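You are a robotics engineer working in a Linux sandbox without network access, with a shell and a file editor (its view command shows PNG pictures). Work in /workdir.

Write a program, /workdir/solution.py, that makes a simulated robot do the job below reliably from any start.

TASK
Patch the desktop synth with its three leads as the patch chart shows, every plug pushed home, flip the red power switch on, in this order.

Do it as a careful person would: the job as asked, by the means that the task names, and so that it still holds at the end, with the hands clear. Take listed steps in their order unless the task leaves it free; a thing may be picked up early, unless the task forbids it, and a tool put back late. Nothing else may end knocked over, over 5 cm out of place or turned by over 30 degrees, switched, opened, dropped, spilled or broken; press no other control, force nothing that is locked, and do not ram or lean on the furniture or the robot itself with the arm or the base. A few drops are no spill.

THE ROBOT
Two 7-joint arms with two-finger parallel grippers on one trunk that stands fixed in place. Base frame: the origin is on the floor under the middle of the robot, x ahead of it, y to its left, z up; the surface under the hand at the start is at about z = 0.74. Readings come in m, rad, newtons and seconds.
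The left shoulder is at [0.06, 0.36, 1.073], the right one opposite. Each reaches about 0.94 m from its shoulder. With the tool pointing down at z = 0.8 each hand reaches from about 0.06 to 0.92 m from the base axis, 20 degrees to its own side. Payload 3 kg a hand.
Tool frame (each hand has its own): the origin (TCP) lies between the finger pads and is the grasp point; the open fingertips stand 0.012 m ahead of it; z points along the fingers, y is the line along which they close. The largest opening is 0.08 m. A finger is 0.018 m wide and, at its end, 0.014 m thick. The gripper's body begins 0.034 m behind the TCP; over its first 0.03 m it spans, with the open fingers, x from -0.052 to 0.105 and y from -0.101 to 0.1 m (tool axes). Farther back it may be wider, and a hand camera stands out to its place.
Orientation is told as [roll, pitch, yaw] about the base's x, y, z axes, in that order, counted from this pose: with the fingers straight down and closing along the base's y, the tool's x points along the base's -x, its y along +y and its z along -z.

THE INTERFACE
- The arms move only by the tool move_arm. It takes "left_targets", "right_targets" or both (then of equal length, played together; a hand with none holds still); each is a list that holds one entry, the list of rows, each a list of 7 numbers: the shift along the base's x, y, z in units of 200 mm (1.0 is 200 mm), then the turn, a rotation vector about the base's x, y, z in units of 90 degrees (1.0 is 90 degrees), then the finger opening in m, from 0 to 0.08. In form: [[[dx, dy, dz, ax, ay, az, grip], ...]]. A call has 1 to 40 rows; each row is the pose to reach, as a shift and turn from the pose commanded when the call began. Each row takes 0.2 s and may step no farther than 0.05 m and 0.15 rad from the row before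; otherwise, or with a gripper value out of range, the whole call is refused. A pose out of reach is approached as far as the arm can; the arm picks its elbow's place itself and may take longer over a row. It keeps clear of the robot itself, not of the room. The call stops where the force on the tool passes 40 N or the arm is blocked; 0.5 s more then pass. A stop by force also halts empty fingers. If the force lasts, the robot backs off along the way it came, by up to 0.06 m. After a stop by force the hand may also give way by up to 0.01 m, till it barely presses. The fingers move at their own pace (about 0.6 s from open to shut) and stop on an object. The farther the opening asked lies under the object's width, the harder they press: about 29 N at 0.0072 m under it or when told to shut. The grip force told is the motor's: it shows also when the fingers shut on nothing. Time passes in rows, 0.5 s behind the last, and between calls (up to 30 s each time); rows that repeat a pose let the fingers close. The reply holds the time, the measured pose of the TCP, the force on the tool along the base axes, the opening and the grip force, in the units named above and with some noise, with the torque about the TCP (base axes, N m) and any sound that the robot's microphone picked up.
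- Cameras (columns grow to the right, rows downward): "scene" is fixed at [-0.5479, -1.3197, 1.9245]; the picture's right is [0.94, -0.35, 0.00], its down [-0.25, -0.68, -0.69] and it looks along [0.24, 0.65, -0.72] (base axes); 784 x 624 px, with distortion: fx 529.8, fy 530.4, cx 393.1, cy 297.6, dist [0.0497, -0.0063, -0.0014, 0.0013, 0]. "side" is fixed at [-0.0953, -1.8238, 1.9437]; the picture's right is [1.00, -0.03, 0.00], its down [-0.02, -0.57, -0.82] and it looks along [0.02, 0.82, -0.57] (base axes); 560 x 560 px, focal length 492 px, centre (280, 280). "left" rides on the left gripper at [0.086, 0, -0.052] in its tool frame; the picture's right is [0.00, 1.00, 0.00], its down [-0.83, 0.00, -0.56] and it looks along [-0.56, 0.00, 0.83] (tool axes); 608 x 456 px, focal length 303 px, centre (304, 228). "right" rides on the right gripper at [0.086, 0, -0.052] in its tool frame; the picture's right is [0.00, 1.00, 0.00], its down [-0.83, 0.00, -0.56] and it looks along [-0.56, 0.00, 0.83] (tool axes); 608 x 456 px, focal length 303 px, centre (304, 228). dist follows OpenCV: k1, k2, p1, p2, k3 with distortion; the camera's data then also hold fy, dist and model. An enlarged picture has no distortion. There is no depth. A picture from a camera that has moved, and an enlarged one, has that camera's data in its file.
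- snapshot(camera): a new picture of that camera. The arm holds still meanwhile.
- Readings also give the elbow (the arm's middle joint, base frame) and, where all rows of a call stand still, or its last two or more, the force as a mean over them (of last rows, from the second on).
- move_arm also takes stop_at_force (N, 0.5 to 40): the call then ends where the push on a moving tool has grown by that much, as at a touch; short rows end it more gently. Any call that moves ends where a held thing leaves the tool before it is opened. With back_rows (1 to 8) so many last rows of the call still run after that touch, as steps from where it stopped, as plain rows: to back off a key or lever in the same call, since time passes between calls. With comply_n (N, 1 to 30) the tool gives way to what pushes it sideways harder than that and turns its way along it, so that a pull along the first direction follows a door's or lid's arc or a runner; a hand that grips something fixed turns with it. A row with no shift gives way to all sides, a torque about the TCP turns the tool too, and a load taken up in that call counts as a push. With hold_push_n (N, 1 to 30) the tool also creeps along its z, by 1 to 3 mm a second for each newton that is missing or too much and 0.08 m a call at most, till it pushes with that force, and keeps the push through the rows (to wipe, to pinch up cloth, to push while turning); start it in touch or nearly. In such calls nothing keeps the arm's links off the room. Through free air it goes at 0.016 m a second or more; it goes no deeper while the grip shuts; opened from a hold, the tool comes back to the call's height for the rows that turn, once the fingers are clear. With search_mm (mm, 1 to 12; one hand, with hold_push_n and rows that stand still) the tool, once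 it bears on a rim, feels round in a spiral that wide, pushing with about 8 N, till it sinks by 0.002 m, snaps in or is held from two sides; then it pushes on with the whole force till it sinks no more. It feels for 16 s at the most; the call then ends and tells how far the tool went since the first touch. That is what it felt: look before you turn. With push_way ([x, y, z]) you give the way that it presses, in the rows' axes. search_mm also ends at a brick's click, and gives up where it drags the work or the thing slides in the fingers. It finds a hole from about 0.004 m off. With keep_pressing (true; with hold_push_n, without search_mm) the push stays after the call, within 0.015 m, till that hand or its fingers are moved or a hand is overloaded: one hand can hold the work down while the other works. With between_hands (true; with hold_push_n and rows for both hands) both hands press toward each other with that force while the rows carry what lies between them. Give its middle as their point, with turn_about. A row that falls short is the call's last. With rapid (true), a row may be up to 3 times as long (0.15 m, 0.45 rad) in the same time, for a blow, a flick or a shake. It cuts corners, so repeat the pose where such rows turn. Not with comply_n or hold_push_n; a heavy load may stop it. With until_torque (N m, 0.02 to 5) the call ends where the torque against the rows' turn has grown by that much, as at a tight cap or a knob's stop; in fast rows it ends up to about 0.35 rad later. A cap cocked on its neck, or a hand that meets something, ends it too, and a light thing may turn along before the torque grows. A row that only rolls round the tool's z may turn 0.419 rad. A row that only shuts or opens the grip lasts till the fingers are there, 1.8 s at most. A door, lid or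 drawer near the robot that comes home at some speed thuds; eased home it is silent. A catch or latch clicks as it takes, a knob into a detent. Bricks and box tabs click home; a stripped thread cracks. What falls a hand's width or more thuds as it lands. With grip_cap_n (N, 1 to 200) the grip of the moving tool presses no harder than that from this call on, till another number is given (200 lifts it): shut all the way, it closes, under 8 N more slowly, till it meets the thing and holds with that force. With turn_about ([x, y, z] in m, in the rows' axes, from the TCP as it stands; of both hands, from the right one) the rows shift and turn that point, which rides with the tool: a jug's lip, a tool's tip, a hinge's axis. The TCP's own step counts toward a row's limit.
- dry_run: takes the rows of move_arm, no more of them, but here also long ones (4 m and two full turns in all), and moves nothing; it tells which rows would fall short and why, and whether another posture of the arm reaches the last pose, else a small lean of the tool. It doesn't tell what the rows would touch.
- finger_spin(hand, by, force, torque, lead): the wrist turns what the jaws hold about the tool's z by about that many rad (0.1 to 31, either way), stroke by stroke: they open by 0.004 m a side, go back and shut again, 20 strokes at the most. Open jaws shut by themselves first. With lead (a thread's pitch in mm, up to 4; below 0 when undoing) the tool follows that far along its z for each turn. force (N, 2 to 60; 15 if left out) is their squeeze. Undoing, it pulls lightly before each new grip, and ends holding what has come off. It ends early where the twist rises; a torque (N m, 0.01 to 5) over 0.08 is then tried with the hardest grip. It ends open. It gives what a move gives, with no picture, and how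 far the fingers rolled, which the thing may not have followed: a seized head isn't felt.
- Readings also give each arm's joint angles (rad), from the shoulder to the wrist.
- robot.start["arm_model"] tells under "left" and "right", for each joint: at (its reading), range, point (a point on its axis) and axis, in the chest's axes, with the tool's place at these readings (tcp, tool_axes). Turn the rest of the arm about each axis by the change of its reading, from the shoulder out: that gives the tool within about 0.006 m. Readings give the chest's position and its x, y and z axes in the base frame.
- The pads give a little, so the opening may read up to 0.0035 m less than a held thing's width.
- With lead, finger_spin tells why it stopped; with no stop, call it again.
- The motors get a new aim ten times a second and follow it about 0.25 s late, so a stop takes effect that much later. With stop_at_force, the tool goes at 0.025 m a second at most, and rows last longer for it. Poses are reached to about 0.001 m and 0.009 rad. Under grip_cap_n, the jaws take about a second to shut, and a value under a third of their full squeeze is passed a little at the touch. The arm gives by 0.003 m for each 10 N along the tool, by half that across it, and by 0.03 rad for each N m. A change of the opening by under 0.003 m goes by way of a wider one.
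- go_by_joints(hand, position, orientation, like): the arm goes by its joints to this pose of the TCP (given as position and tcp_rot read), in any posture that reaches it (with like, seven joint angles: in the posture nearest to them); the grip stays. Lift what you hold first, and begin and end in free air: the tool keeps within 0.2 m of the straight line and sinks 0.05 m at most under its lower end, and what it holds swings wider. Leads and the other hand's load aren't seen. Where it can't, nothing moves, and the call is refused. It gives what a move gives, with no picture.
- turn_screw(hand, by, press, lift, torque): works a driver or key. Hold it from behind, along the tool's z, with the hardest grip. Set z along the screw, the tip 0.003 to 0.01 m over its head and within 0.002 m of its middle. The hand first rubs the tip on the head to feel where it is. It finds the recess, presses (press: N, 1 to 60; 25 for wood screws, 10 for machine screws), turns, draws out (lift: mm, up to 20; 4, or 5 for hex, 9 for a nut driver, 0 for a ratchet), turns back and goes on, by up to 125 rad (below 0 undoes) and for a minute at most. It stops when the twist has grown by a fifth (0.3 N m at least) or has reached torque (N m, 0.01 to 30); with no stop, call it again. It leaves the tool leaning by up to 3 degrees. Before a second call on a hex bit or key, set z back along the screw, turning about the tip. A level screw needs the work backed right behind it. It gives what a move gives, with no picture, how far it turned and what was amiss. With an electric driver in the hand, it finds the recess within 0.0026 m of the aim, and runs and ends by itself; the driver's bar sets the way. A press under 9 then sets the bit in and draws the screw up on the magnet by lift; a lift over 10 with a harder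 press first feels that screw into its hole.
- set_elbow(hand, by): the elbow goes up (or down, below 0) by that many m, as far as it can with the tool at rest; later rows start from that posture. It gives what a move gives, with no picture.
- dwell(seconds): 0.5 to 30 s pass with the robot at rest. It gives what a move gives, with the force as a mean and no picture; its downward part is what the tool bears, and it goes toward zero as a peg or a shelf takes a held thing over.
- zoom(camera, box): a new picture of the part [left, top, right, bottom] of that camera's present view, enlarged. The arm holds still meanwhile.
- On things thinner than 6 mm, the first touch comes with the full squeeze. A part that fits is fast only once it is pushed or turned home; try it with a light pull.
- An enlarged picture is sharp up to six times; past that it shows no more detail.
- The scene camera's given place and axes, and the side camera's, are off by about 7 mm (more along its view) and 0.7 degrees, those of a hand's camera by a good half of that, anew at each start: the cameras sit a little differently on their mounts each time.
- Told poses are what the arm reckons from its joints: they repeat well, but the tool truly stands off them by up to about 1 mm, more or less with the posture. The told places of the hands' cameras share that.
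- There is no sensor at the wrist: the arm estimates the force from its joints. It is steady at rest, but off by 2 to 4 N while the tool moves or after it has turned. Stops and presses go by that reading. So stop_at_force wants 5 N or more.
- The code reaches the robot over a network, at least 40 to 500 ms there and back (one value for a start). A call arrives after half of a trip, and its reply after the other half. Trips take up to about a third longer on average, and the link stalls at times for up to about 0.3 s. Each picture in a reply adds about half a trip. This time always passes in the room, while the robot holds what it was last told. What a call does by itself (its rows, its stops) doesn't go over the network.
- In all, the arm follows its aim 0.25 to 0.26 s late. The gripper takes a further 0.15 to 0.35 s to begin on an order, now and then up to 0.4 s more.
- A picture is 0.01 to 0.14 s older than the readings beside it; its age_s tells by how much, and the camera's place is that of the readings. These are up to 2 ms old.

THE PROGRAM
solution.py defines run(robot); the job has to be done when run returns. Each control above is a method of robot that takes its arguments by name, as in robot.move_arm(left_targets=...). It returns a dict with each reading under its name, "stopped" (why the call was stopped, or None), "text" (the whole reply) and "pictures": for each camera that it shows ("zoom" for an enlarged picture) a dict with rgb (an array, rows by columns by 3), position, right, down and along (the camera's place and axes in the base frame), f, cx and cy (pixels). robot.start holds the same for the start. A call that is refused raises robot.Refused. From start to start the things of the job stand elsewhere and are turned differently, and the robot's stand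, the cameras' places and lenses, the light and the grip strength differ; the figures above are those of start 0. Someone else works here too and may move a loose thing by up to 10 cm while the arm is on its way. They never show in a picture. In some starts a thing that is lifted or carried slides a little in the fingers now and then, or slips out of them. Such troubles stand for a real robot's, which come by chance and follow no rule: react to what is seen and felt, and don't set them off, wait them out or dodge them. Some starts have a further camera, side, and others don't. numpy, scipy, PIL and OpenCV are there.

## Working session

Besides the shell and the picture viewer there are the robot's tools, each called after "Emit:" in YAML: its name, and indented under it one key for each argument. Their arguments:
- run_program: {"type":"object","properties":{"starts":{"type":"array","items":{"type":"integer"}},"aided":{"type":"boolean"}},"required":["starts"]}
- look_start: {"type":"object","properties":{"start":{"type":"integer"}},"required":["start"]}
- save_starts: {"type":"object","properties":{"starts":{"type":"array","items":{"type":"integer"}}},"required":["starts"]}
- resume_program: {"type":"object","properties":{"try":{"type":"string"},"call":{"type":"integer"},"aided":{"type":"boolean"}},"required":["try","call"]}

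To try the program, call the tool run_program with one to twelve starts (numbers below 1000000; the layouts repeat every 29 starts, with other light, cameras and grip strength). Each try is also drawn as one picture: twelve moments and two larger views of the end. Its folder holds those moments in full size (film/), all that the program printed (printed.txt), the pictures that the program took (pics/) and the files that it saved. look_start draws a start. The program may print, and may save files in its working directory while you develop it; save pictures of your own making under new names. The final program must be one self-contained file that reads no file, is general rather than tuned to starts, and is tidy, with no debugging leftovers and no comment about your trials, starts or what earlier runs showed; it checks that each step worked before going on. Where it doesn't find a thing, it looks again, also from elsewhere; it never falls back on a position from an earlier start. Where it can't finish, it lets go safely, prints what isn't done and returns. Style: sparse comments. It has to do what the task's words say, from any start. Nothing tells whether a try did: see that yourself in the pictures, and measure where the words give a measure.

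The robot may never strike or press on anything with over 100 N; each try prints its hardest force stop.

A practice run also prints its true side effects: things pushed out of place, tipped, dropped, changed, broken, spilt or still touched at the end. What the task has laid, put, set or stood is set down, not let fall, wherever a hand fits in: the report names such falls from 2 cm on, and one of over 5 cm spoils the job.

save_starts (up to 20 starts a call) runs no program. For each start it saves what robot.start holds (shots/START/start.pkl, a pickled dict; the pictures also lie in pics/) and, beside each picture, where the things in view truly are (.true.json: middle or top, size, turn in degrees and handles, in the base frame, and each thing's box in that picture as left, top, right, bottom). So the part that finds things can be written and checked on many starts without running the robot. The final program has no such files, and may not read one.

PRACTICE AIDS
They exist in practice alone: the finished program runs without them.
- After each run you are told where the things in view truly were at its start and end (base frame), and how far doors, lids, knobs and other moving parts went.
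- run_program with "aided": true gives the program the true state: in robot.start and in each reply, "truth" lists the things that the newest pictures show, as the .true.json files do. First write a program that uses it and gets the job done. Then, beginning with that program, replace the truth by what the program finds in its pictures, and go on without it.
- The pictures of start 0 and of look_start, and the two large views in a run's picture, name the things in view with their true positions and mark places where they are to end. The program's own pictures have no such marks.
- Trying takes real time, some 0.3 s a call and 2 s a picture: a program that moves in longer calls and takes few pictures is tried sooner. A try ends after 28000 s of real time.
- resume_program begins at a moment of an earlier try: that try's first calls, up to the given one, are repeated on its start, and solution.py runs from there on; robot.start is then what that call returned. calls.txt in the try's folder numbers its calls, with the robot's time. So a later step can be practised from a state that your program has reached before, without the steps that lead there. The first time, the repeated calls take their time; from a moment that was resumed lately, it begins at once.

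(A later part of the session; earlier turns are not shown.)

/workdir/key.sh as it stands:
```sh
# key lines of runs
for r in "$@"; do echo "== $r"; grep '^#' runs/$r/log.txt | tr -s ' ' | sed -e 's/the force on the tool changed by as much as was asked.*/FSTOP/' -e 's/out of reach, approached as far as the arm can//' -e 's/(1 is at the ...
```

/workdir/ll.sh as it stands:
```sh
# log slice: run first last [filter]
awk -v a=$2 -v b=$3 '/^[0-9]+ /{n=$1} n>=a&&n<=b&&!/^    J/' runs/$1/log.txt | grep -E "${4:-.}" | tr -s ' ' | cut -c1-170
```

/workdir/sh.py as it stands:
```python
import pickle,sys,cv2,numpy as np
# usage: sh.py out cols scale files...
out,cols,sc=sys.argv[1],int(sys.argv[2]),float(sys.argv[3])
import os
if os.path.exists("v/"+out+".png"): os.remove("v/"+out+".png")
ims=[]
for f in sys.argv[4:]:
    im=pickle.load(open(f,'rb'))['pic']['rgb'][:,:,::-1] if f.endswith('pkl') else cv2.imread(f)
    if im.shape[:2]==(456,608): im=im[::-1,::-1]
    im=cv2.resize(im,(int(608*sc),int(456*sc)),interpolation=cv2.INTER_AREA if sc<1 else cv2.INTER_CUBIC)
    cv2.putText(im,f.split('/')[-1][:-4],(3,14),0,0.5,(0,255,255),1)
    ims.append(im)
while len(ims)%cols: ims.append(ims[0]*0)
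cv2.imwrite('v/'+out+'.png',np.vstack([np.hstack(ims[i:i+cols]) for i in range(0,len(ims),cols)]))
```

Emit:
run_program:
  starts: [290,291,293,294,295,297,300,301,303,304]

```text
start 290: the program ran to its end; ended at 671 s after 283 calls; force stops 0; side effects: none; picture: runs/018_start290/film.png
truly, at the start (base frame, m): yellow synth lead middle [0.572, -0.215, 0.743]; yellow synth plug middle [0.688, -0.187, 0.747], turned -87.0 degrees; yellow synth plug middle [0.69, -0.229, 0.747], turned -87.0 degrees; green synth lead middle [0.546, -0.068, 0.743]; green synth plug middle [0.557, 0.05, 0.747], turned -16.0 degrees; green synth plug middle [0.598, 0.039, 0.747], turned -16.0 degrees; purple synth lead middle [0.606, 0.281, 0.743]; purple synth plug middle [0.721, 0.312, 0.747], turned -85.0 degrees; purple synth plug middle [0.725, 0.27, 0.747], turned -85.0 degrees; red power switch middle [0.72, -0.063, 0.856], turned to -14.0 degrees (shut -14.0, open 14.0); desktop synth tune knob middle [0.749, 0.154, 0.86], turned to -20.0 degrees (shut -140.0, open 140.0); desktop synth cutoff knob middle [0.746, -0.008, 0.86], turned to 75.0 degrees (shut -140.0, open 140.0); thumb nut middle [0.656, -0.437, 0.892], turned -90.0 degrees; desktop synth speed knob middle [0.748, 0.099, 0.86], turned to 40.0 degrees (shut -140.0, open 140.0); desktop synth volume knob middle [0.747, 0.044, 0.86], turned to -60.0 degrees (shut -140.0, open 140.0); scrap tray middle [0.67, -0.325, 0.754], turned -88.0 degrees
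truly, at the end (base frame, m): yellow synth lead middle [0.576, 0.061, 0.775]; yellow synth plug middle [0.672, -0.012, 0.814], turned -91.0 degrees; yellow synth plug middle [0.675, 0.14, 0.774], turned -90.0 degrees; green synth lead middle [0.561, 0.019, 0.775]; green synth plug middle [0.673, 0.08, 0.774], turned -91.0 degrees; green synth plug middle [0.671, -0.047, 0.814], turned -92.0 degrees; purple synth lead middle [0.572, -0.008, 0.773]; purple synth plug middle [0.67, -0.078, 0.774], turned -92.0 degrees; purple synth plug middle [0.673, 0.05, 0.814], turned -90.0 degrees; red power switch middle [0.721, -0.063, 0.856], turned to 14.0 degrees (shut -14.0, open 14.0); thumb nut middle [0.656, -0.437, 0.892], turned -90.0 degrees; desktop synth tune knob middle [0.749, 0.154, 0.86], turned to -20.0 degrees (shut -140.0, open 140.0); desktop synth speed knob middle [0.748, 0.099, 0.86], turned to 40.0 degrees (shut -140.0, open 140.0); desktop synth volume knob middle [0.747, 0.044, 0.86], turned to -60.0 degrees (shut -140.0, open 140.0); valve guard middle [0.656, -0.505, 0.859], turned -90.0 degrees; valve middle [0.656, -0.479, 0.828], turned -90.0 degrees
truly, parts that move: red power switch turns from -14 (shut) to 14 (open) degrees: -14 at the start, -14 to 14 on the way, 14 at the end; desktop synth tune knob turns from -140 (shut) to 140 (open) degrees: -20 at the start, -20 to -20 on the way, -20 at the end; desktop synth cutoff knob turns from -140 (shut) to 140 (open) degrees: 75 at the start, 75 to 75 on the way, 75 at the end; desktop synth speed knob turns from -140 (shut) to 140 (open) degrees: 40 at the start, 40 to 40 on the way, 40 at the end; desktop synth volume knob turns from -140 (shut) to 140 (open) degrees: -60 at the start, -60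 to -60 on the way, -60 at the end

start 291: the program ran to its end; ended at 659 s after 282 calls; force stops 0; side effects: none; picture: runs/018_start291/film.png
truly, at the start (base frame, m): yellow synth lead middle [0.549, -0.27, 0.743]; yellow synth plug middle [0.627, -0.18, 0.747], turned -51.0 degrees; yellow synth plug middle [0.653, -0.213, 0.747], turned -51.0 degrees; green synth lead middle [0.581, -0.162, 0.743]; green synth plug middle [0.59, -0.054, 0.747], turned 0.0 degrees; green synth plug middle [0.633, -0.054, 0.747], turned 0.0 degrees; purple synth lead middle [0.519, 0.26, 0.743]; purple synth plug middle [0.626, 0.208, 0.747], turned -127.0 degrees; purple synth plug middle [0.601, 0.174, 0.747], turned -127.0 degrees; red power switch middle [0.785, -0.148, 0.856], turned to -14.0 degrees (shut -14.0, open 14.0); thumb nut middle [0.606, -0.487, 0.892], turned -90.0 degrees; valve guard middle [0.606, -0.555, 0.859], turned -90.0 degrees; valve middle [0.606, -0.529, 0.828], turned -90.0 degrees; scrap tray middle [0.62, -0.375, 0.754], turned -88.0 degrees; desktop synth tune knob middle [0.807, 0.071, 0.86], turned to -20.0 degrees (shut -140.0, open 140.0); desktop synth cutoff knob middle [0.809, -0.091, 0.86], turned to 75.0 degrees (shut -140.0, open 140.0)
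truly, at the end (base frame, m): yellow synth lead middle [0.635, -0.025, 0.776]; yellow synth plug middle [0.736, -0.099, 0.814], turned -89.0 degrees; yellow synth plug middle [0.733, 0.054, 0.774], turned -88.0 degrees; green synth lead middle [0.625, -0.066, 0.774]; green synth plug middle [0.734, -0.006, 0.774], turned -88.0 degrees; green synth plug middle [0.737, -0.134, 0.814], turned -89.0 degrees; purple synth lead middle [0.637, -0.097, 0.773]; purple synth plug middle [0.736, -0.164, 0.774], turned -90.0 degrees; purple synth plug middle [0.735, -0.036, 0.814], turned -88.0 degrees; red power switch middle [0.787, -0.148, 0.856], turned to 13.8 degrees (shut -14.0, open 14.0); thumb nut middle [0.606, -0.487, 0.892], turned -90.0 degrees; desktop synth cutoff knob middle [0.81, -0.091, 0.86], turned to 75.0 degrees (shut -140.0, open 140.0); desktop synth tune knob middle [0.807, 0.071, 0.86], turned to -20.0 degrees (shut -140.0, open 140.0); scrap tray middle [0.62, -0.375, 0.754], turned -88.0 degrees; desktop synth volume knob middle [0.809, -0.039, 0.86], turned to -60.0 degrees (shut -140.0, open 140.0); valve guard middle [0.606, -0.555, 0.859], turned -90.0 degrees
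truly, parts that move: red power switch turns from -14 (shut) to 14 (open) degrees: -14 at the start, -14 to 14 on the way, 13.8 at the end; desktop synth tune knob turns from -140 (shut) to 140 (open) degrees: -20 at the start, -20 to -20 on the way, -20 at the end; desktop synth cutoff knob turns from -140 (shut) to 140 (open) degrees: 75 at the start, 75 to 75 on the way, 75 at the end; desktop synth volume knob turns from -140 (shut) to 140 (open) degrees: -60 at the start, -60 to -60 on the way, -60 at the end; desktop synth speed knob turns from -140 (shut) to 140 (open) degrees: 40 at the start, 40 to 40 on the way, 40 at the end; preamp gain knob turns from -140 (shut) to 140 (open) degrees: -140 at the start, -140 to -140 on the way, -140 at the end

start 293: the program ran to its end; ended at 952 s after 436 calls; force stops 0; side effects: none; picture: runs/018_start293/film.png
truly, at the start (base frame, m): yellow synth lead middle [0.614, -0.26, 0.743]; yellow synth plug middle [0.712, -0.202, 0.747], turned -60.0 degrees; yellow synth plug middle [0.733, -0.238, 0.747], turned -60.0 degrees; green synth lead middle [0.608, -0.085, 0.743]; green synth plug middle [0.533, 0.007, 0.747], turned 29.0 degrees; green synth plug middle [0.569, 0.027, 0.747], turned 29.0 degrees; purple synth lead middle [0.791, 0.228, 0.743]; purple synth plug middle [0.883, 0.304, 0.747], turned -60.0 degrees; purple synth plug middle [0.904, 0.268, 0.747], turned -60.0 degrees; red power switch middle [0.762, -0.07, 0.856], turned to -14.0 degrees (shut -14.0, open 14.0); thumb nut middle [0.656, -0.437, 0.892], turned -90.0 degrees; desktop synth tune knob middle [0.802, 0.145, 0.861], turned to -20.0 degrees (shut -140.0, open 140.0); desktop synth speed knob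 middle [0.798, 0.09, 0.86], turned to 40.0 degrees (shut -140.0, open 140.0); desktop synth volume knob middle [0.794, 0.035, 0.86], turned to -60.0 degrees (shut -140.0, open 140.0); desktop synth cutoff knob middle [0.791, -0.016, 0.86], turned to 75.0 degrees (shut -140.0, open 140.0)
truly, at the end (base frame, m): yellow synth lead middle [0.629, 0.067, 0.778]; yellow synth plug middle [0.719, -0.014, 0.814], turned -96.0 degrees; yellow synth plug middle [0.734, 0.138, 0.774], turned -95.0 degrees; green synth lead middle [0.612, 0.022, 0.772]; green synth plug middle [0.728, 0.079, 0.774], turned -95.0 degrees; green synth plug middle [0.716, -0.049, 0.814], turned -96.0 degrees; purple synth lead middle [0.619, -0.01, 0.784]; purple synth plug middle [0.713, -0.079, 0.774], turned -96.0 degrees; purple synth plug middle [0.725, 0.049, 0.814], turned -95.0 degrees; red power switch middle [0.765, -0.069, 0.856], turned to 14.0 degrees (shut -14.0, open 14.0); thumb nut middle [0.656, -0.437, 0.892], turned -90.0 degrees; desktop synth tune knob middle [0.809, 0.146, 0.86], turned to -20.0 degrees (shut -140.0, open 140.0); valve guard middle [0.656, -0.505, 0.859], turned -90.0 degrees; desktop synth speed knob middle [0.804, 0.091, 0.86], turned to 40.0 degrees (shut -140.0, open 140.0); valve middle [0.656, -0.479, 0.828], turned -90.0 degrees; scrap tray middle [0.67, -0.325, 0.754], turned -88.0 degrees
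truly, parts that move: red power switch turns from -14 (shut) to 14 (open) degrees: -14 at the start, -14 to 14 on the way, 14 at the end; desktop synth tune knob turns from -140 (shut) to 140 (open) degrees: -20 at the start, -20 to -20 on the way, -20 at the end; desktop synth speed knob turns from -140 (shut) to 140 (open) degrees: 40 at the start, 40 to 40 on the way, 40 at the end; desktop synth volume knob turns from -140 (shut) to 140 (open) degrees: -60 at the start, -60 to -60 on the way, -60 at the end; desktop synth cutoff knob turns from -140 (shut) to 140 (open) degrees: 75 at the start, 75 to 75 on the way, 75 at the end

start 294: the program ran to its end; ended at 726 s after 317 calls; force stops 0; side effects: none; picture: runs/018_start294/film.png
truly, at the start (base frame, m): yellow synth lead middle [0.672, -0.184, 0.743]; yellow synth plug middle [0.789, -0.163, 0.747], turned -90.0 degrees; yellow synth plug middle [0.789, -0.205, 0.747], turned -90.0 degrees; green synth lead middle [0.642, -0.074, 0.743]; green synth plug middle [0.591, 0.033, 0.747], turned 16.0 degrees; green synth plug middle [0.631, 0.044, 0.747], turned 16.0 degrees; purple synth lead middle [0.619, 0.297, 0.743]; purple synth plug middle [0.733, 0.264, 0.747], turned -116.0 degrees; purple synth plug middle [0.714, 0.226, 0.747], turned -116.0 degrees; red power switch middle [0.74, -0.083, 0.856], turned to -14.0 degrees (shut -14.0, open 14.0); thumb nut middle [0.656, -0.437, 0.892], turned -90.0 degrees; desktop synth cutoff knob middle [0.768, -0.028, 0.86], turned to 75.0 degrees (shut -140.0, open 140.0); desktop synth tune knob middle [0.775, 0.134, 0.86], turned to -20.0 degrees (shut -140.0, open 140.0); valve guard middle [0.656, -0.505, 0.859],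 turned -90.0 degrees; desktop synth volume knob middle [0.77, 0.024, 0.86], turned to -60.0 degrees (shut -140.0, open 140.0); scrap tray middle [0.67, -0.325, 0.754], turned -88.0 degrees
truly, at the end (base frame, m): yellow synth lead middle [0.599, 0.045, 0.776]; yellow synth plug middle [0.693, -0.031, 0.814], turned -93.0 degrees; yellow synth plug middle [0.701, 0.122, 0.774], turned -92.0 degrees; green synth lead middle [0.584, 0.003, 0.774]; green synth plug middle [0.698, 0.062, 0.774], turned -93.0 degrees; green synth plug middle [0.691, -0.066, 0.814], turned -93.0 degrees; purple synth lead middle [0.593, -0.024, 0.773]; purple synth plug middle [0.689, -0.096, 0.774], turned -93.0 degrees; purple synth plug middle [0.695, 0.032, 0.814], turned -92.0 degrees; red power switch middle [0.742, -0.083, 0.856], turned to 13.8 degrees (shut -14.0, open 14.0); thumb nut middle [0.656, -0.437, 0.892], turned -90.0 degrees; desktop synth tune knob middle [0.775, 0.134, 0.86], turned to -20.0 degrees (shut -140.0, open 140.0); desktop synth speed knob middle [0.773, 0.079, 0.86], turned to 40.0 degrees (shut -140.0, open 140.0); valve guard middle [0.656, -0.505, 0.859], turned -90.0 degrees; valve middle [0.656, -0.479, 0.828], turned -90.0 degrees; desktop synth cutoff knob middle [0.768, -0.028, 0.86], turned to 75.0 degrees (shut -140.0, open 140.0)
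truly, parts that move: red power switch turns from -14 (shut) to 14 (open) degrees: -14 at the start, -14 to 14 on the way, 13.8 at the end; desktop synth cutoff knob turns from -140 (shut) to 140 (open) degrees: 75 at the start, 75 to 75 on the way, 75 at the end; desktop synth tune knob turns from -140 (shut) to 140 (open) degrees: -20 at the start, -20 to -20 on the way, -20 at the end; desktop synth volume knob turns from -140 (shut) to 140 (open) degrees: -60 at the start, -60 to -60 on the way, -60 at the end; desktop synth speed knob turns from -140 (shut) to 140 (open) degrees: 40 at the start, 40 to 40 on the way, 40 at the end

start 295: the program ran to its end; ended at 709 s after 326 calls; force stops 0; side effects: none; picture: runs/018_start295/film.png
truly, at the start (base frame, m): yellow synth lead middle [0.603, -0.209, 0.746]; yellow synth plug middle [0.721, -0.228, 0.747], turned -110.0 degrees; yellow synth plug middle [0.706, -0.268, 0.747], turned -109.0 degrees; green synth lead middle [0.534, -0.169, 0.743]; green synth plug middle [0.472, -0.067, 0.747], turned 21.0 degrees; green synth plug middle [0.511, -0.052, 0.747], turned 22.0 degrees; purple synth lead middle [0.517, 0.232, 0.743]; purple synth plug middle [0.636, 0.234, 0.747], turned -100.0 degrees; purple synth plug middle [0.629, 0.192, 0.747], turned -100.0 degrees; red power switch middle [0.743, -0.123, 0.856], turned to -14.0 degrees (shut -14.0, open 14.0); thumb nut middle [0.606, -0.487, 0.892], turned -90.0 degrees; valve guard middle [0.606, -0.555, 0.859], turned -90.0 degrees; valve middle [0.606, -0.529, 0.828], turned -90.0 degrees; desktop synth tune knob middle [0.799, 0.089, 0.86], turned to -20.0 degrees (shut -140.0, open 140.0); scrap tray middle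 [0.62, -0.375, 0.754], turned -88.0 degrees; desktop synth speed knob middle [0.791, 0.035, 0.86], turned to 40.0 degrees (shut -140.0, open 140.0)
truly, at the end (base frame, m): yellow synth lead middle [0.615, 0.018, 0.776]; yellow synth plug middle [0.701, -0.066, 0.814], turned -99.0 degrees; yellow synth plug middle [0.724, 0.085, 0.774], turned -98.0 degrees; green synth lead middle [0.595, -0.025, 0.777]; green synth plug middle [0.715, 0.026, 0.774], turned -98.0 degrees; green synth plug middle [0.696, -0.101, 0.814], turned -99.0 degrees; purple synth lead middle [0.602, -0.052, 0.778]; purple synth plug middle [0.691, -0.131, 0.774], turned -99.0 degrees; purple synth plug middle [0.71, -0.004, 0.814], turned -98.0 degrees; red power switch middle [0.744, -0.123, 0.856], turned to 14.0 degrees (shut -14.0, open 14.0); thumb nut middle [0.606, -0.487, 0.892], turned -90.0 degrees; desktop synth cutoff knob middle [0.775, -0.071, 0.86], turned to 75.0 degrees (shut -140.0, open 140.0); desktop synth tune knob middle [0.8, 0.089, 0.86], turned to -20.0 degrees (shut -140.0, open 140.0); scrap tray middle [0.62, -0.375, 0.754], turned -88.0 degrees; desktop synth speed knob middle [0.791, 0.035, 0.86], turned to 40.0 degrees (shut -140.0, open 140.0); valve guard middle [0.606, -0.555, 0.859], turned -90.0 degrees
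truly, parts that move: red power switch turns from -14 (shut) to 14 (open) degrees: -14 at the start, -14 to 14 on the way, 14 at the end; desktop synth tune knob turns from -140 (shut) to 140 (open) degrees: -20 at the start, -20 to -20 on the way, -20 at the end; desktop synth speed knob turns from -140 (shut) to 140 (open) degrees: 40 at the start, 40 to 40 on the way, 40 at the end; desktop synth cutoff knob turns from -140 (shut) to 140 (open) degrees: 75 at the start, 75 to 75 on the way, 75 at the end; desktop synth volume knob turns from -140 (shut) to 140 (open) degrees: -60 at the start, -60 to -60 on the way, -60 at the end

start 297: the program ran to its end; ended at 746 s after 316 calls; force stops 0; side effects: none; picture: runs/018_start297/film.png
truly, at the start (base frame, m): yellow synth lead middle [0.712, -0.129, 0.743]; yellow synth plug middle [0.831, -0.143, 0.747], turned -107.0 degrees; yellow synth plug middle [0.818, -0.183, 0.747], turned -107.0 degrees; green synth lead middle [0.645, 0.025, 0.743]; green synth plug middle [0.574, 0.12, 0.747], turned 26.0 degrees; green synth plug middle [0.612, 0.139, 0.747], turned 26.0 degrees; purple synth lead middle [0.543, 0.357, 0.743]; purple synth plug middle [0.656, 0.319, 0.747], turned -119.0 degrees; purple synth plug middle [0.636, 0.282, 0.747], turned -119.0 degrees; red power switch middle [0.798, -0.044, 0.856], turned to -14.0 degrees (shut -14.0, open 14.0); thumb nut middle [0.656, -0.387, 0.892], turned -90.0 degrees; desktop synth cutoff knob middle [0.814, 0.015, 0.86], turned to 75.0 degrees (shut -140.0, open 140.0); valve guard middle [0.656, -0.455, 0.859], turned -90.0 degrees; desktop synth tune knob middle [0.788, 0.175, 0.86], turned to -20.0 degrees (shut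 -140.0, open 140.0); desktop synth volume knob middle [0.805, 0.066, 0.86], turned to -60.0 degrees (shut -140.0, open 140.0); valve middle [0.656, -0.429, 0.828], turned -90.0 degrees
truly, at the end (base frame, m): yellow synth lead middle [0.634, 0.053, 0.775]; yellow synth plug middle [0.74, -0.003, 0.814], turned -81.0 degrees; yellow synth plug middle [0.718, 0.148, 0.774], turned -80.0 degrees; green synth lead middle [0.627, 0.01, 0.775]; green synth plug middle [0.727, 0.089, 0.774], turned -81.0 degrees; green synth plug middle [0.747, -0.037, 0.814], turned -81.0 degrees; purple synth lead middle [0.642, -0.015, 0.773]; purple synth plug middle [0.75, -0.068, 0.774], turned -82.0 degrees; purple synth plug middle [0.731, 0.059, 0.814], turned -81.0 degrees; red power switch middle [0.799, -0.044, 0.856], turned to 13.9 degrees (shut -14.0, open 14.0); thumb nut middle [0.656, -0.387, 0.892], turned -90.0 degrees; valve guard middle [0.656, -0.455, 0.859], turned -90.0 degrees; desktop synth tune knob middle [0.788, 0.175, 0.86], turned to -20.0 degrees (shut -140.0, open 140.0); valve middle [0.656, -0.429, 0.828], turned -90.0 degrees; desktop synth speed knob middle [0.797, 0.12, 0.86], turned to 40.0 degrees (shut -140.0, open 140.0); thumb nut middle [0.656, -0.523, 0.892], turned -90.0 degrees
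truly, parts that move: red power switch turns from -14 (shut) to 14 (open) degrees: -14 at the start, -14 to 14 on the way, 13.9 at the end; desktop synth cutoff knob turns from -140 (shut) to 140 (open) degrees: 75 at the start, 75 to 75 on the way, 75 at the end; desktop synth tune knob turns from -140 (shut) to 140 (open) degrees: -20 at the start, -20 to -20 on the way, -20 at the end; desktop synth volume knob turns from -140 (shut) to 140 (open) degrees: -60 at the start, -60 to -60 on the way, -60 at the end; desktop synth speed knob turns from -140 (shut) to 140 (open) degrees: 40 at the start, 40 to 40 on the way, 40 at the end

start 300: the program ran to its end; ended at 747 s after 313 calls; force stops 0; side effects: none; picture: runs/018_start300/film.png
truly, at the start (base frame, m): yellow synth lead middle [0.592, -0.181, 0.743]; yellow synth plug middle [0.711, -0.171, 0.747], turned -96.0 degrees; yellow synth plug middle [0.707, -0.213, 0.747], turned -95.0 degrees; green synth lead middle [0.643, -0.002, 0.743]; green synth plug middle [0.654, 0.116, 0.747], turned -16.0 degrees; green synth plug middle [0.695, 0.105, 0.747], turned -16.0 degrees; purple synth lead middle [0.564, 0.301, 0.743]; purple synth plug middle [0.681, 0.282, 0.747], turned -109.0 degrees; purple synth plug middle [0.667, 0.243, 0.747], turned -109.0 degrees; red power switch middle [0.824, -0.088, 0.856], turned to -14.0 degrees (shut -14.0, open 14.0); thumb nut middle [0.656, -0.437, 0.892], turned -90.0 degrees; valve guard middle [0.656, -0.505, 0.859], turned -90.0 degrees; thumb nut middle [0.656, -0.573, 0.892], turned -90.0 degrees; valve middle [0.656, -0.479, 0.828], turned -90.0 degrees
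truly, at the end (base frame, m): yellow synth lead middle [0.669, 0.021, 0.775]; yellow synth plug middle [0.771, -0.042, 0.814], turned -86.0 degrees; yellow synth plug middle [0.759, 0.11, 0.774], turned -85.0 degrees; green synth lead middle [0.658, -0.021, 0.775]; green synth plug middle [0.764, 0.05, 0.774], turned -85.0 degrees; green synth plug middle [0.774, -0.077, 0.814], turned -86.0 degrees; purple synth lead middle [0.672, -0.048, 0.773]; purple synth plug middle [0.776, -0.108, 0.774], turned -86.0 degrees; purple synth plug middle [0.766, 0.02, 0.814], turned -85.0 degrees; red power switch middle [0.826, -0.088, 0.856], turned to 13.8 degrees (shut -14.0, open 14.0); thumb nut middle [0.656, -0.437, 0.892], turned -90.0 degrees; desktop synth tune knob middle [0.832, 0.131, 0.86], turned to -20.0 degrees (shut -140.0, open 140.0); valve guard middle [0.656, -0.505, 0.859], turned -90.0 degrees; valve middle [0.656, -0.479, 0.828], turned -90.0 degrees; scrap tray middle [0.67, -0.325, 0.754], turned -88.0 degrees; desktop synth speed knob middle [0.836, 0.076, 0.86], turned to 40.0 degrees (shut -140.0, open 140.0)
truly, parts that move: red power switch turns from -14 (shut) to 14 (open) degrees: -14 at the start, -14 to 14 on the way, 13.8 at the end; desktop synth tune knob turns from -140 (shut) to 140 (open) degrees: -20 at the start, -20 to -20 on the way, -20 at the end; desktop synth speed knob turns from -140 (shut) to 140 (open) degrees: 40 at the start, 40 to 40 on the way, 40 at the end; desktop synth volume knob turns from -140 (shut) to 140 (open) degrees: -60 at the start, -60 to -60 on the way, -60 at the end; desktop synth cutoff knob turns from -140 (shut) to 140 (open) degrees: 75 at the start, 75 to 75 on the way, 75 at the end

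start 301: the program ran to its end; ended at 711 s after 309 calls; force stops 0; side effects: none; picture: runs/018_start301/film.png
truly, at the start (base frame, m): yellow synth lead middle [0.567, -0.229, 0.743]; yellow synth plug middle [0.686, -0.227, 0.747], turned -99.0 degrees; yellow synth plug middle [0.679, -0.269, 0.747], turned -99.0 degrees; green synth lead middle [0.477, -0.017, 0.743]; green synth plug middle [0.526, 0.091, 0.747], turned -35.0 degrees; green synth plug middle [0.561, 0.068, 0.747], turned -35.0 degrees; purple synth lead middle [0.52, 0.211, 0.743]; purple synth plug middle [0.633, 0.25, 0.747], turned -81.0 degrees; purple synth plug middle [0.639, 0.209, 0.747], turned -81.0 degrees; red power switch middle [0.696, -0.123, 0.856], turned to -14.0 degrees (shut -14.0, open 14.0); thumb nut middle [0.606, -0.487, 0.892], turned -90.0 degrees; desktop synth tune knob middle [0.738, 0.092, 0.86], turned to -20.0 degrees (shut -140.0, open 140.0); valve guard middle [0.606, -0.555, 0.859], turned -90.0 degrees; desktop synth speed knob middle [0.734, 0.037, 0.86], turned to 40.0 degrees (shut -140.0, open 140.0); valve middle [0.606, -0.529, 0.828], turned -90.0 degrees; thumb nut middle [0.606, -0.623, 0.892], turned -90.0 degrees
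truly, at the end (base frame, m): yellow synth lead middle [0.495, 0.102, 0.75]; yellow synth plug middle [0.395, 0.24, 0.747], turned 29.0 degrees; yellow synth plug middle [0.663, 0.083, 0.774], turned -95.0 degrees; green synth lead middle [0.539, -0.033, 0.776]; green synth plug middle [0.657, 0.023, 0.774], turned -94.0 degrees; green synth plug middle [0.644, -0.104, 0.814], turned -94.0 degrees; purple synth lead middle [0.604, -0.127, 0.794]; purple synth plug middle [0.646, -0.136, 0.774], turned -95.0 degrees; purple synth plug middle [0.533, -0.229, 0.749], turned -48.0 degrees; red power switch middle [0.697, -0.124, 0.856], turned to -14.0 degrees (shut -14.0, open 14.0); thumb nut middle [0.606, -0.487, 0.892], turned -90.0 degrees; desktop synth cutoff knob middle [0.725, -0.07, 0.86], turned to 75.0 degrees (shut -140.0, open 140.0); desktop synth tune knob middle [0.738, 0.092, 0.86], turned to -20.0 degrees (shut -140.0, open 140.0); desktop synth speed knob middle [0.734, 0.037, 0.86], turned to 40.0 degrees (shut -140.0, open 140.0); desktop synth volume knob middle [0.73, -0.018, 0.86], turned to -60.0 degrees (shut -140.0, open 140.0); scrap tray middle [0.62, -0.375, 0.754], turned -88.0 degrees
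truly, parts that move: red power switch turns from -14 (shut) to 14 (open) degrees: -14 at the start, -14 to -14 on the way, -14 at the end; desktop synth tune knob turns from -140 (shut) to 140 (open) degrees: -20 at the start, -20 to -20 on the way, -20 at the end; desktop synth speed knob turns from -140 (shut) to 140 (open) degrees: 40 at the start, 40 to 40 on the way, 40 at the end; desktop synth cutoff knob turns from -140 (shut) to 140 (open) degrees: 75 at the start, 75 to 75 on the way, 75 at the end; desktop synth volume knob turns from -140 (shut) to 140 (open) degrees: -60 at the start, -60 to -60 on the way, -60 at the end
Stopped: the plug doesn't go home in FILTER CUTOFF
Not done: the green plug in FILTER CUTOFF, the purple plug in AMP IN, the yellow plug in FILTER IN, the power switch

start 303: the program ran to its end; ended at 723 s after 323 calls; force stops 0; side effects: none; picture: runs/018_start303/film.png
truly, at the start (base frame, m): yellow synth lead middle [0.596, -0.098, 0.743]; yellow synth plug middle [0.715, -0.099, 0.747], turned -100.0 degrees; yellow synth plug middle [0.707, -0.14, 0.747], turned -100.0 degrees; green synth lead middle [0.665, 0.068, 0.743]; green synth plug middle [0.617, 0.177, 0.747], turned 14.0 degrees; green synth plug middle [0.658, 0.187, 0.747], turned 14.0 degrees; purple synth lead middle [0.586, 0.315, 0.743]; purple synth plug middle [0.693, 0.366, 0.747], turned -75.0 degrees; purple synth plug middle [0.705, 0.326, 0.747], turned -74.0 degrees; red power switch middle [0.746, -0.021, 0.856], turned to -14.0 degrees (shut -14.0, open 14.0); desktop synth tune knob middle [0.774, 0.197, 0.86], turned to -20.0 degrees (shut -140.0, open 140.0); thumb nut middle [0.606, -0.387, 0.892], turned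 -90.0 degrees; desktop synth speed knob middle [0.773, 0.142, 0.86], turned to 40.0 degrees (shut -140.0, open 140.0); desktop synth volume knob middle [0.772, 0.087, 0.86], turned to -60.0 degrees (shut -140.0, open 140.0); valve guard middle [0.606, -0.455, 0.859], turned -90.0 degrees; valve middle [0.606, -0.429, 0.828], turned -90.0 degrees
truly, at the end (base frame, m): yellow synth lead middle [0.604, 0.109, 0.776]; yellow synth plug middle [0.7, 0.033, 0.814], turned -93.0 degrees; yellow synth plug middle [0.706, 0.185, 0.774], turned -92.0 degrees; green synth lead middle [0.59, 0.068, 0.776]; green synth plug middle [0.704, 0.126, 0.774], turned -92.0 degrees; green synth plug middle [0.697, -0.002, 0.814], turned -93.0 degrees; purple synth lead middle [0.601, 0.04, 0.773]; purple synth plug middle [0.697, -0.033, 0.774], turned -93.0 degrees; purple synth plug middle [0.702, 0.096, 0.814], turned -92.0 degrees; red power switch middle [0.748, -0.019, 0.856], turned to 13.8 degrees (shut -14.0, open 14.0); thumb nut middle [0.606, -0.387, 0.892], turned -90.0 degrees; valve guard middle [0.606, -0.455, 0.859], turned -90.0 degrees; valve middle [0.606, -0.429, 0.828], turned -90.0 degrees; desktop synth tune knob middle [0.781, 0.197, 0.86], turned to -20.0 degrees (shut -140.0, open 140.0); desktop synth speed knob middle [0.779, 0.142, 0.86], turned to 40.0 degrees (shut -140.0, open 140.0); thumb nut middle [0.606, -0.523, 0.892], turned -90.0 degrees
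truly, parts that move: red power switch turns from -14 (shut) to 14 (open) degrees: -14 at the start, -14 to 14 on the way, 13.8 at the end; desktop synth tune knob turns from -140 (shut) to 140 (open) degrees: -20 at the start, -20 to -20 on the way, -20 at the end; desktop synth speed knob turns from -140 (shut) to 140 (open) degrees: 40 at the start, 40 to 40 on the way, 40 at the end; desktop synth volume knob turns from -140 (shut) to 140 (open) degrees: -60 at the start, -60 to -60 on the way, -60 at the end; desktop synth cutoff knob turns from -140 (shut) to 140 (open) degrees: 75 at the start, 75 to 75 on the way, 75 at the end; preamp gain knob turns from -140 (shut) to 140 (open) degrees: -140 at the start, -140 to -140 on the way, -140 at the end

start 304: the program ran to its end; ended at 601 s after 278 calls; force stops 0; side effects: none; picture: runs/018_start304/film.png
truly, at the start (base frame, m): yellow synth lead middle [0.556, -0.191, 0.743]; yellow synth plug middle [0.674, -0.206, 0.747], turned -108.0 degrees; yellow synth plug middle [0.661, -0.246, 0.747], turned -108.0 degrees; green synth lead middle [0.615, -0.137, 0.747]; green synth plug middle [0.584, -0.029, 0.747], turned 15.0 degrees; green synth plug middle [0.624, -0.019, 0.747], turned 15.0 degrees; purple synth lead middle [0.505, 0.145, 0.743]; purple synth plug middle [0.621, 0.174, 0.747], turned -86.0 degrees; purple synth plug middle [0.623, 0.132, 0.747], turned -86.0 degrees; red power switch middle [0.753, -0.112, 0.856], turned to -14.0 degrees (shut -14.0, open 14.0); thumb nut middle [0.606, -0.487, 0.892], turned -90.0 degrees; desktop synth tune knob middle [0.793, 0.104, 0.86], turned to -20.0 degrees (shut -140.0, open 140.0); desktop synth speed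 knob middle [0.789, 0.049, 0.86], turned to 40.0 degrees (shut -140.0, open 140.0); desktop synth volume knob middle [0.785, -0.006, 0.86], turned to -60.0 degrees (shut -140.0, open 140.0); desktop synth cutoff knob middle [0.782, -0.057, 0.86], turned to 75.0 degrees (shut -140.0, open 140.0); valve guard middle [0.606, -0.555, 0.859], turned -90.0 degrees
truly, at the end (base frame, m): yellow synth lead middle [0.613, 0.022, 0.776]; yellow synth plug middle [0.707, -0.058, 0.814], turned -94.0 degrees; yellow synth plug middle [0.718, 0.094, 0.774], turned -93.0 degrees; green synth lead middle [0.6, -0.017, 0.774]; green synth plug middle [0.713, 0.034, 0.774], turned -94.0 degrees; green synth plug middle [0.705, -0.093, 0.814], turned -94.0 degrees; purple synth lead middle [0.609, -0.048, 0.774]; purple synth plug middle [0.703, -0.124, 0.774], turned -94.0 degrees; purple synth plug middle [0.712, 0.004, 0.814], turned -94.0 degrees; red power switch middle [0.754, -0.112, 0.856], turned to 14.0 degrees (shut -14.0, open 14.0); thumb nut middle [0.606, -0.487, 0.892], turned -90.0 degrees; desktop synth tune knob middle [0.793, 0.104, 0.86], turned to -20.0 degrees (shut -140.0, open 140.0); desktop synth cutoff knob middle [0.782, -0.057, 0.86], turned to 75.0 degrees (shut -140.0, open 140.0); scrap tray middle [0.62, -0.375, 0.754], turned -88.0 degrees; desktop synth speed knob middle [0.789, 0.049, 0.86], turned to 40.0 degrees (shut -140.0, open 140.0); valve guard middle [0.606, -0.555, 0.859], turned -90.0 degrees
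truly, parts that move: red power switch turns from -14 (shut) to 14 (open) degrees: -14 at the start, -14 to 14 on the way, 14 at the end; desktop synth tune knob turns from -140 (shut) to 140 (open) degrees: -20 at the start, -20 to -20 on the way, -20 at the end; desktop synth speed knob turns from -140 (shut) to 140 (open) degrees: 40 at the start, 40 to 40 on the way, 40 at the end; desktop synth volume knob turns from -140 (shut) to 140 (open) degrees: -60 at the start, -60 to -60 on the way, -60 at the end; desktop synth cutoff knob turns from -140 (shut) to 140 (open) degrees: 75 at the start, 75 to 75 on the way, 75 at the end
```

```bash
cd /workdir; sh key.sh 018_start301 | awk '$1>=130' | cut -c1-110; 
```

```text
== 018_start301
132 push<insert !! ["stopped in row 3 (right hand): FSTOP
144 t364 inspect purple -> purple ['P[-144, -278, 7]-69/0'] cable20
145 t364 inspect yellow -> yellow ['P[-282, 222, 7]123/-0'] cable22
146 t364 inspect green -> green ['P[-45, 6, 7]11/0'] cable20
146 t364 best_grasp -> G(right P[-45, 6, 7]11/0 skew0 lean18 op28 c2.1)
146 t364 best_grasp -> G(right R[-82, -3, 2]5/-0 skew0 lean6 op20 c0.5)
146 t364 resting_place green -> [-160, -55, 13]5
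168 t422 inspect purple -> purple ['P[-144, -278, 7]-69/0'] cable21
169 t422 inspect yellow -> yellow ['P[-282, 222, 7]124/-0'] cable21
170 t422 inspect green -> green ['P[-129, -88, 7]-55/1'] cable22
170 t422 best_grasp -> G(left P[-129, -88, 7]-55/1 skew0 lean30 op28 c0.6)
193 push<insert !! ["stopped in row 7 (left hand): FSTOP
196 push<insert !! ["stopped in row 2 (left hand): FSTOP
199 push<insert !! ["stopped in row 8 (left hand): FSTOP
200 push<insert !! ["stopped in row 4 (left hand): FSTOP
201 push<insert !! ["stopped in row 5 (left hand): FSTOP
217 out  -0.0008 -0.0018 -0.0017 0.0044 0.0002 -0.0018 -0.0003 0.0043
226 push<press_home !! ["stopped in row 5 (right hand): FSTOP
227 push<press_home !! ["stopped in row 4 (right hand): FSTOP
228 push<press_home !! ["stopped in row 5 (right hand): FSTOP
232 SETBACK the plug doesn't go home in FILTER CUTOFF press_home
243 out  -0.0008 -0.0017 -0.0018 0.0044 0.0003 -0.0018 -0.0005 0.0043
251 push<press_home !! ["stopped in row 5 (right hand): FSTOP
252 push<press_home !! ["stopped in row 5 (right hand): FSTOP
253 push<press_home !! ["stopped in row 4 (right hand): FSTOP
257 SETBACK the plug doesn't go home in FILTER CUTOFF press_home
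268 out  -0.0009 -0.0018 -0.0018 0.0043 0.0002 -0.0016 -0.0004 0.0043
277 push<press_home !! ["stopped in row 4 (right hand): FSTOP
278 push<press_home !! ["stopped in row 5 (right hand): FSTOP
279 push<press_home !! ["stopped in row 4 (right hand): FSTOP
283 SETBACK the plug doesn't go home in FILTER CUTOFF press_home
294 out  -0.0010 -0.0017 -0.0017 0.0042 0.0002 -0.0016 -0.0001 0.0043
302 push<press_home !! ["stopped in row 5 (right hand): FSTOP
303 push<press_home !! ["stopped in row 5 (right hand): FSTOP
304 push<press_home !! ["stopped in row 4 (right hand): FSTOP
308 SETBACK the plug doesn't go home in FILTER CUTOFF press_home
```

```bash
cd /workdir && sh ll.sh 018_start301 186 230 | grep -vE 'clear_hands|survey' | cut -c1-110; R=runs/018_start301; python sh.py a 3 0.9 $R/p189.pkl $R/p192.pkl $R/p217.pkl
```

```text
186 t469 insert<patch l [573.8 -98.5 843.2] [ -0.5 -29.7 -4.4] F [-2.4, 0.8, -1.7] w12.6
186 t469 insert<patch r [ 548.6 -287.4 909. ] [ 0.1 -29.9 85.2] F [1.2, 1.6, 0.0] w80.0
187 snapshot left insert<patch
188 snapshot right measure<insert
189 zoom right measure<insert
# 189 t469 fit_held_plug green -> P[-68, -93, 95]0/-1 1.1131831
190 t472 enter<insert l [ 586.9 -100.2 822.3] [ -0.2 -30.6 -4.4] F [1.6, 0.3, 1.1] w12.6
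191 t476 enter<insert l [ 607.5 -101.2 822.7] [ -0.5 -30.3 -4.6] F [-1.8, -0.1, -1.6] w12.6
192 snapshot right enter<insert
# 192 t476 enter left FILTER CUTOFF -> True
193 t479 push<insert l [ 616.7 -101.9 822.5] [ -0.5 -30.3 -4.5] F [-0.4, -0.7, -0.3] w12.6
# 193 push<insert !! ["stopped in row 7 (left hand): the force on the tool changed by as much as was asked; th
194 t480 push<insert l [ 616.7 -101.9 822.6] [ -0.5 -30.4 -4.5] F [-0.4, -1.0, 0.3] w17.6
195 t482 push<insert l [ 616.7 -101.7 822.6] [ -0.5 -30.3 -4.5] F [-0.3, -0.2, 0.3] w12.6
196 t483 push<insert l [ 616.7 -102. 822.6] [ -0.3 -30.3 -4.4] F [-0.9, 0.1, 0.1] w12.6
# 196 push<insert !! ["stopped in row 2 (left hand): the force on the tool changed by as much as was asked; th
197 t485 push<insert l [ 616.6 -101.9 822.6] [ -0.9 -30.3 -4.6] F [-0.2, -0.1, 0.0] w17.6
198 t486 push<insert l [ 616.5 -102. 822.6] [ -0.9 -30.3 -4.6] F [0.0, -0.5, 0.1] w12.6
199 t488 push<insert l [ 622.2 -102.6 822.3] [ -0.6 -30.1 -4.5] F [-0.1, -0.4, -0.6] w12.6
# 199 push<insert !! ["stopped in row 8 (left hand): the force on the tool changed by as much as was asked; th
200 t490 push<insert l [ 622.3 -102.7 822.1] [ -0.6 -30. -4.5] F [-2.9, 0.7, 1.1] w12.6
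# 200 push<insert !! ["stopped in row 4 (left hand): the force on the tool changed by as much as was asked; th
201 t492 push<insert l [ 622.3 -103. 822. ] [ -0.3 -30.2 -4.3] F [0.1, 0.9, 0.1] w12.6
# 201 push<insert !! ["stopped in row 5 (left hand): the force on the tool changed by as much as was asked; th
202 t492 push<insert l [ 622.2 -102.7 821.6] [ -0.3 -30.6 -4.7] F [3.4, 1.2, -0.2] w12.6
203 t494 push<insert l [ 622.4 -102.9 822.6] [ -0.3 -30.4 -4.7] F [0.6, 0.6, 0.0] w20.6
204 t496 push<insert l [ 608.6 -101.4 862.3] [ -0.3 -30.4 -4.7] F [-0.6, -0.3, -0.5] w20.6
205 t501 withdraw<push l [ 608.4 -101.6 960.5] [ -0.3 -30.4 -4.7] F [0.8, 1.2, -1.0] w20.6
210 t510 fly<check_plugs l [ 420.4 550. 1099.5] [0. 0. 0.2] F [1.1, 1.1, -0.2] w80.0
210 t510 fly<check_plugs r [588.1 -56.6 939.5] [ 0.2 5.6 -4.7] F [2.3, -1.6, -1.8] w80.0
211 zoom right check_plugs<press_home
# 211 t510 standing_out LFO OUT green -> -0.0008
# 211 t510 standing_out OSC OUT yellow -> -0.0018
# 211 t510 standing_out FILTER OUT purple -> -0.0017
# 211 t510 standing_out FILTER CUTOFF green -> 0.0044
216 t521 fly<check_plugs l [594.4 23.4 939.8] [ 0.1 5.7 -4.4] F [0.8, 1.6, 0.7] w80.0
216 t521 fly<check_plugs r [ 419.9 -550. 1100.3] [-0.1 -0.1 0.1] F [4.1, -1.3, -1.0] w80.0
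217 zoom left check_plugs<press_home
# 217 t521 standing_out LFO OUT green -> 0.0002
# 217 t521 standing_out OSC OUT yellow -> -0.0018
# 217 t521 standing_out FILTER OUT purple -> -0.0003
# 217 t521 standing_out FILTER CUTOFF green -> 0.0043
220 t529 go_by_joints<prepare r [ 453.1 -219.7 1119.7] [ 0.2 10. -0.1] F [2.7, -0.8, 0.0] w80.0
221 t533 fly<press_home l [ 420.6 548. 1099.9] [0.2 0.1 0.2] F [1.3, 2.4, 0.7] w80.0
221 t533 fly<press_home r [ 601.8 -100.2 909.3] [ -0.2 -29.6 -4.4] F [5.8, -2.4, 0.0] w21.3
222 t537 press_home r [ 622.5 -102.2 846.3] [ -0.2 -29.6 -4.3] F [-2.4, 1.1, -2.0] w21.3
223 t539 press_home r [ 622.1 -102.4 820.9] [ 0.2 -29.9 -4.9] F [-0.6, -0.6, 1.3] w21.3
224 t540 press_home r [ 621.7 -102.4 820.6] [ 0.2 -30.4 -4.9] F [-0.5, -1.5, 0.2] w12.7
225 t541 push<press_home r [ 621.7 -102.4 820.6] [ 0.2 -30.3 -4.8] F [-1.6, 0.8, 0.2] w12.7
226 t542 push<press_home r [ 622. -102.2 820.7] [ 0.2 -30.2 -4.4] F [-1.8, 3.4, 0.0] w12.6
# 226 push<press_home !! ["stopped in row 5 (right hand): the force on the tool changed by as much as was aske
227 t544 push<press_home r [ 622.1 -101.9 820.9] [ 0.3 -30. -4.9] F [-2.4, 1.4, -0.4] w12.6
# 227 push<press_home !! ["stopped in row 4 (right hand): the force on the tool changed by as much as was aske
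228 t546 push<press_home r [ 622.3 -102.1 820.9] [ 0.2 -29.9 -4.8] F [-4.7, 0.4, 1.7] w12.5
# 228 push<press_home !! ["stopped in row 5 (right hand): the force on the tool changed by as much as was aske
229 t547 push<press_home r [ 622.3 -102. 820.9] [ 0.3 -29.9 -5. ] F [-1.4, 3.2, 0.6] w12.5
230 t548 push<press_home r [ 622.3 -103. 820.9] [ 0.3 -29.9 -5.1] F [-1.5, 1.9, 0.9] w21.5
```

View /workdir/v/a.png

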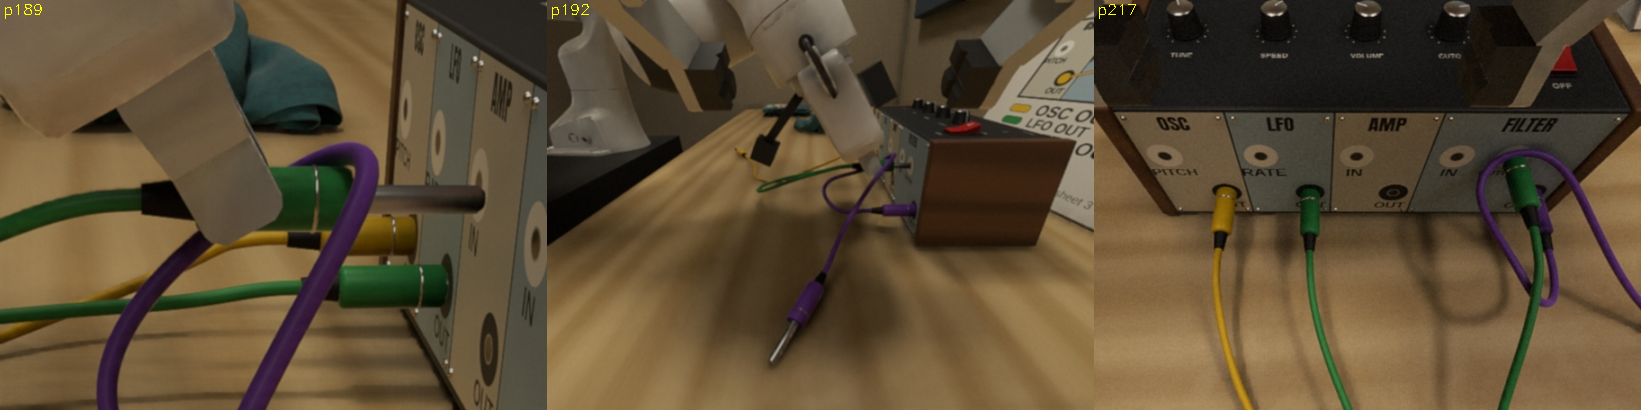

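```bash
cd /workdir && sh ll.sh 018_start301 170 186 | cut -c1-110; R=runs/018_start301; python sh.py a 3 0.9 $R/p146.pkl $R/p170.pkl $(ls $R/p17[1-9].pkl $R/p18[0-8].pkl)
```

```text
170 zoom left inspect<patch
# 170 t422 inspect green -> green ['P[-129, -88, 7]-55/1'] cable22
# 170 t422 best_grasp -> G(left P[-129, -88, 7]-55/1 skew0 lean30 op28 c0.6)
171 t428 fly<straddle l [520.5 -79.3 929.8] [ 0.1 -9.8 -59.9] F [1.1, -1.2, 1.3] w27.6
171 t428 fly<straddle r [ 420.6 -548.7 1100.1] [ 0. 0.2 -0.3] F [0.5, -0.7, 3.1] w80.0
172 t433 straddle<pick l [520. -80. 831.] [ 0.1 -29.8 -60. ] F [-1.4, 0.6, 1.1] w27.6
173 zoom left straddle<pick
174 t437 straddle<pick l [521. -78.7 771.9] [ 0.1 -29.8 -60. ] F [-1.2, -1.1, 0.6] w27.6
175 t440 straddle<pick l [520.7 -79. 758.2] [ -0.2 -30. -59.4] F [-1.0, 1.3, 4.9] w27.6
176 t444 pick<bring l [520.9 -78.4 755.6] [ -0.1 -30.1 -59.4] F [0.8, -0.5, -1.7] w13.6
177 t445 pick<bring l [520.9 -78.4 755.6] [ -0.1 -30.1 -59.4] F [0.4, -0.6, -1.7] w12.7
178 t447 bring<patch l [521.3 -79.3 775.6] [ -0.1 -30.1 -59.4] F [-0.4, -0.7, 0.3] w12.7
179 t452 bring<patch l [521.9 -79.6 880.2] [ 0.2 -10.3 -59.8] F [0.3, 2.9, -0.8] w12.7
180 t456 bring<patch l [555.4 -96. 889.3] [ 0.4 -30.2 -5. ] F [1.2, -1.2, -1.6] w12.6
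181 t458 bring<patch l [555.3 -96. 889.2] [ 0.4 -30.2 -5.1] F [1.7, -2.1, -1.8] w12.6
182 snapshot left confirm_synth<insert
183 t460 go_by_joints<prepare r [ 420.5 -549.4 1100.1] [-0.1 0. 0.2] F [1.5, 2.8, 1.1] w80.0
184 t462 go_by_joints<prepare r [ 420.1 -549.8 1100. ] [ 0. 0. -0.2] F [1.1, 2.2, 0.5] w80.0
185 t465 insert<patch r [ 548.9 -286.9 960.5] [ 0.1 -29.9 85.5] F [-2.9, 3.1, 2.2] w80.0
186 t469 insert<patch l [573.8 -98.5 843.2] [ -0.5 -29.7 -4.4] F [-2.4, 0.8, -1.7] w12.6
186 t469 insert<patch r [ 548.6 -287.4 909. ] [ 0.1 -29.9 85.2] F [1.2, 1.6, 0.0] w80.0
```

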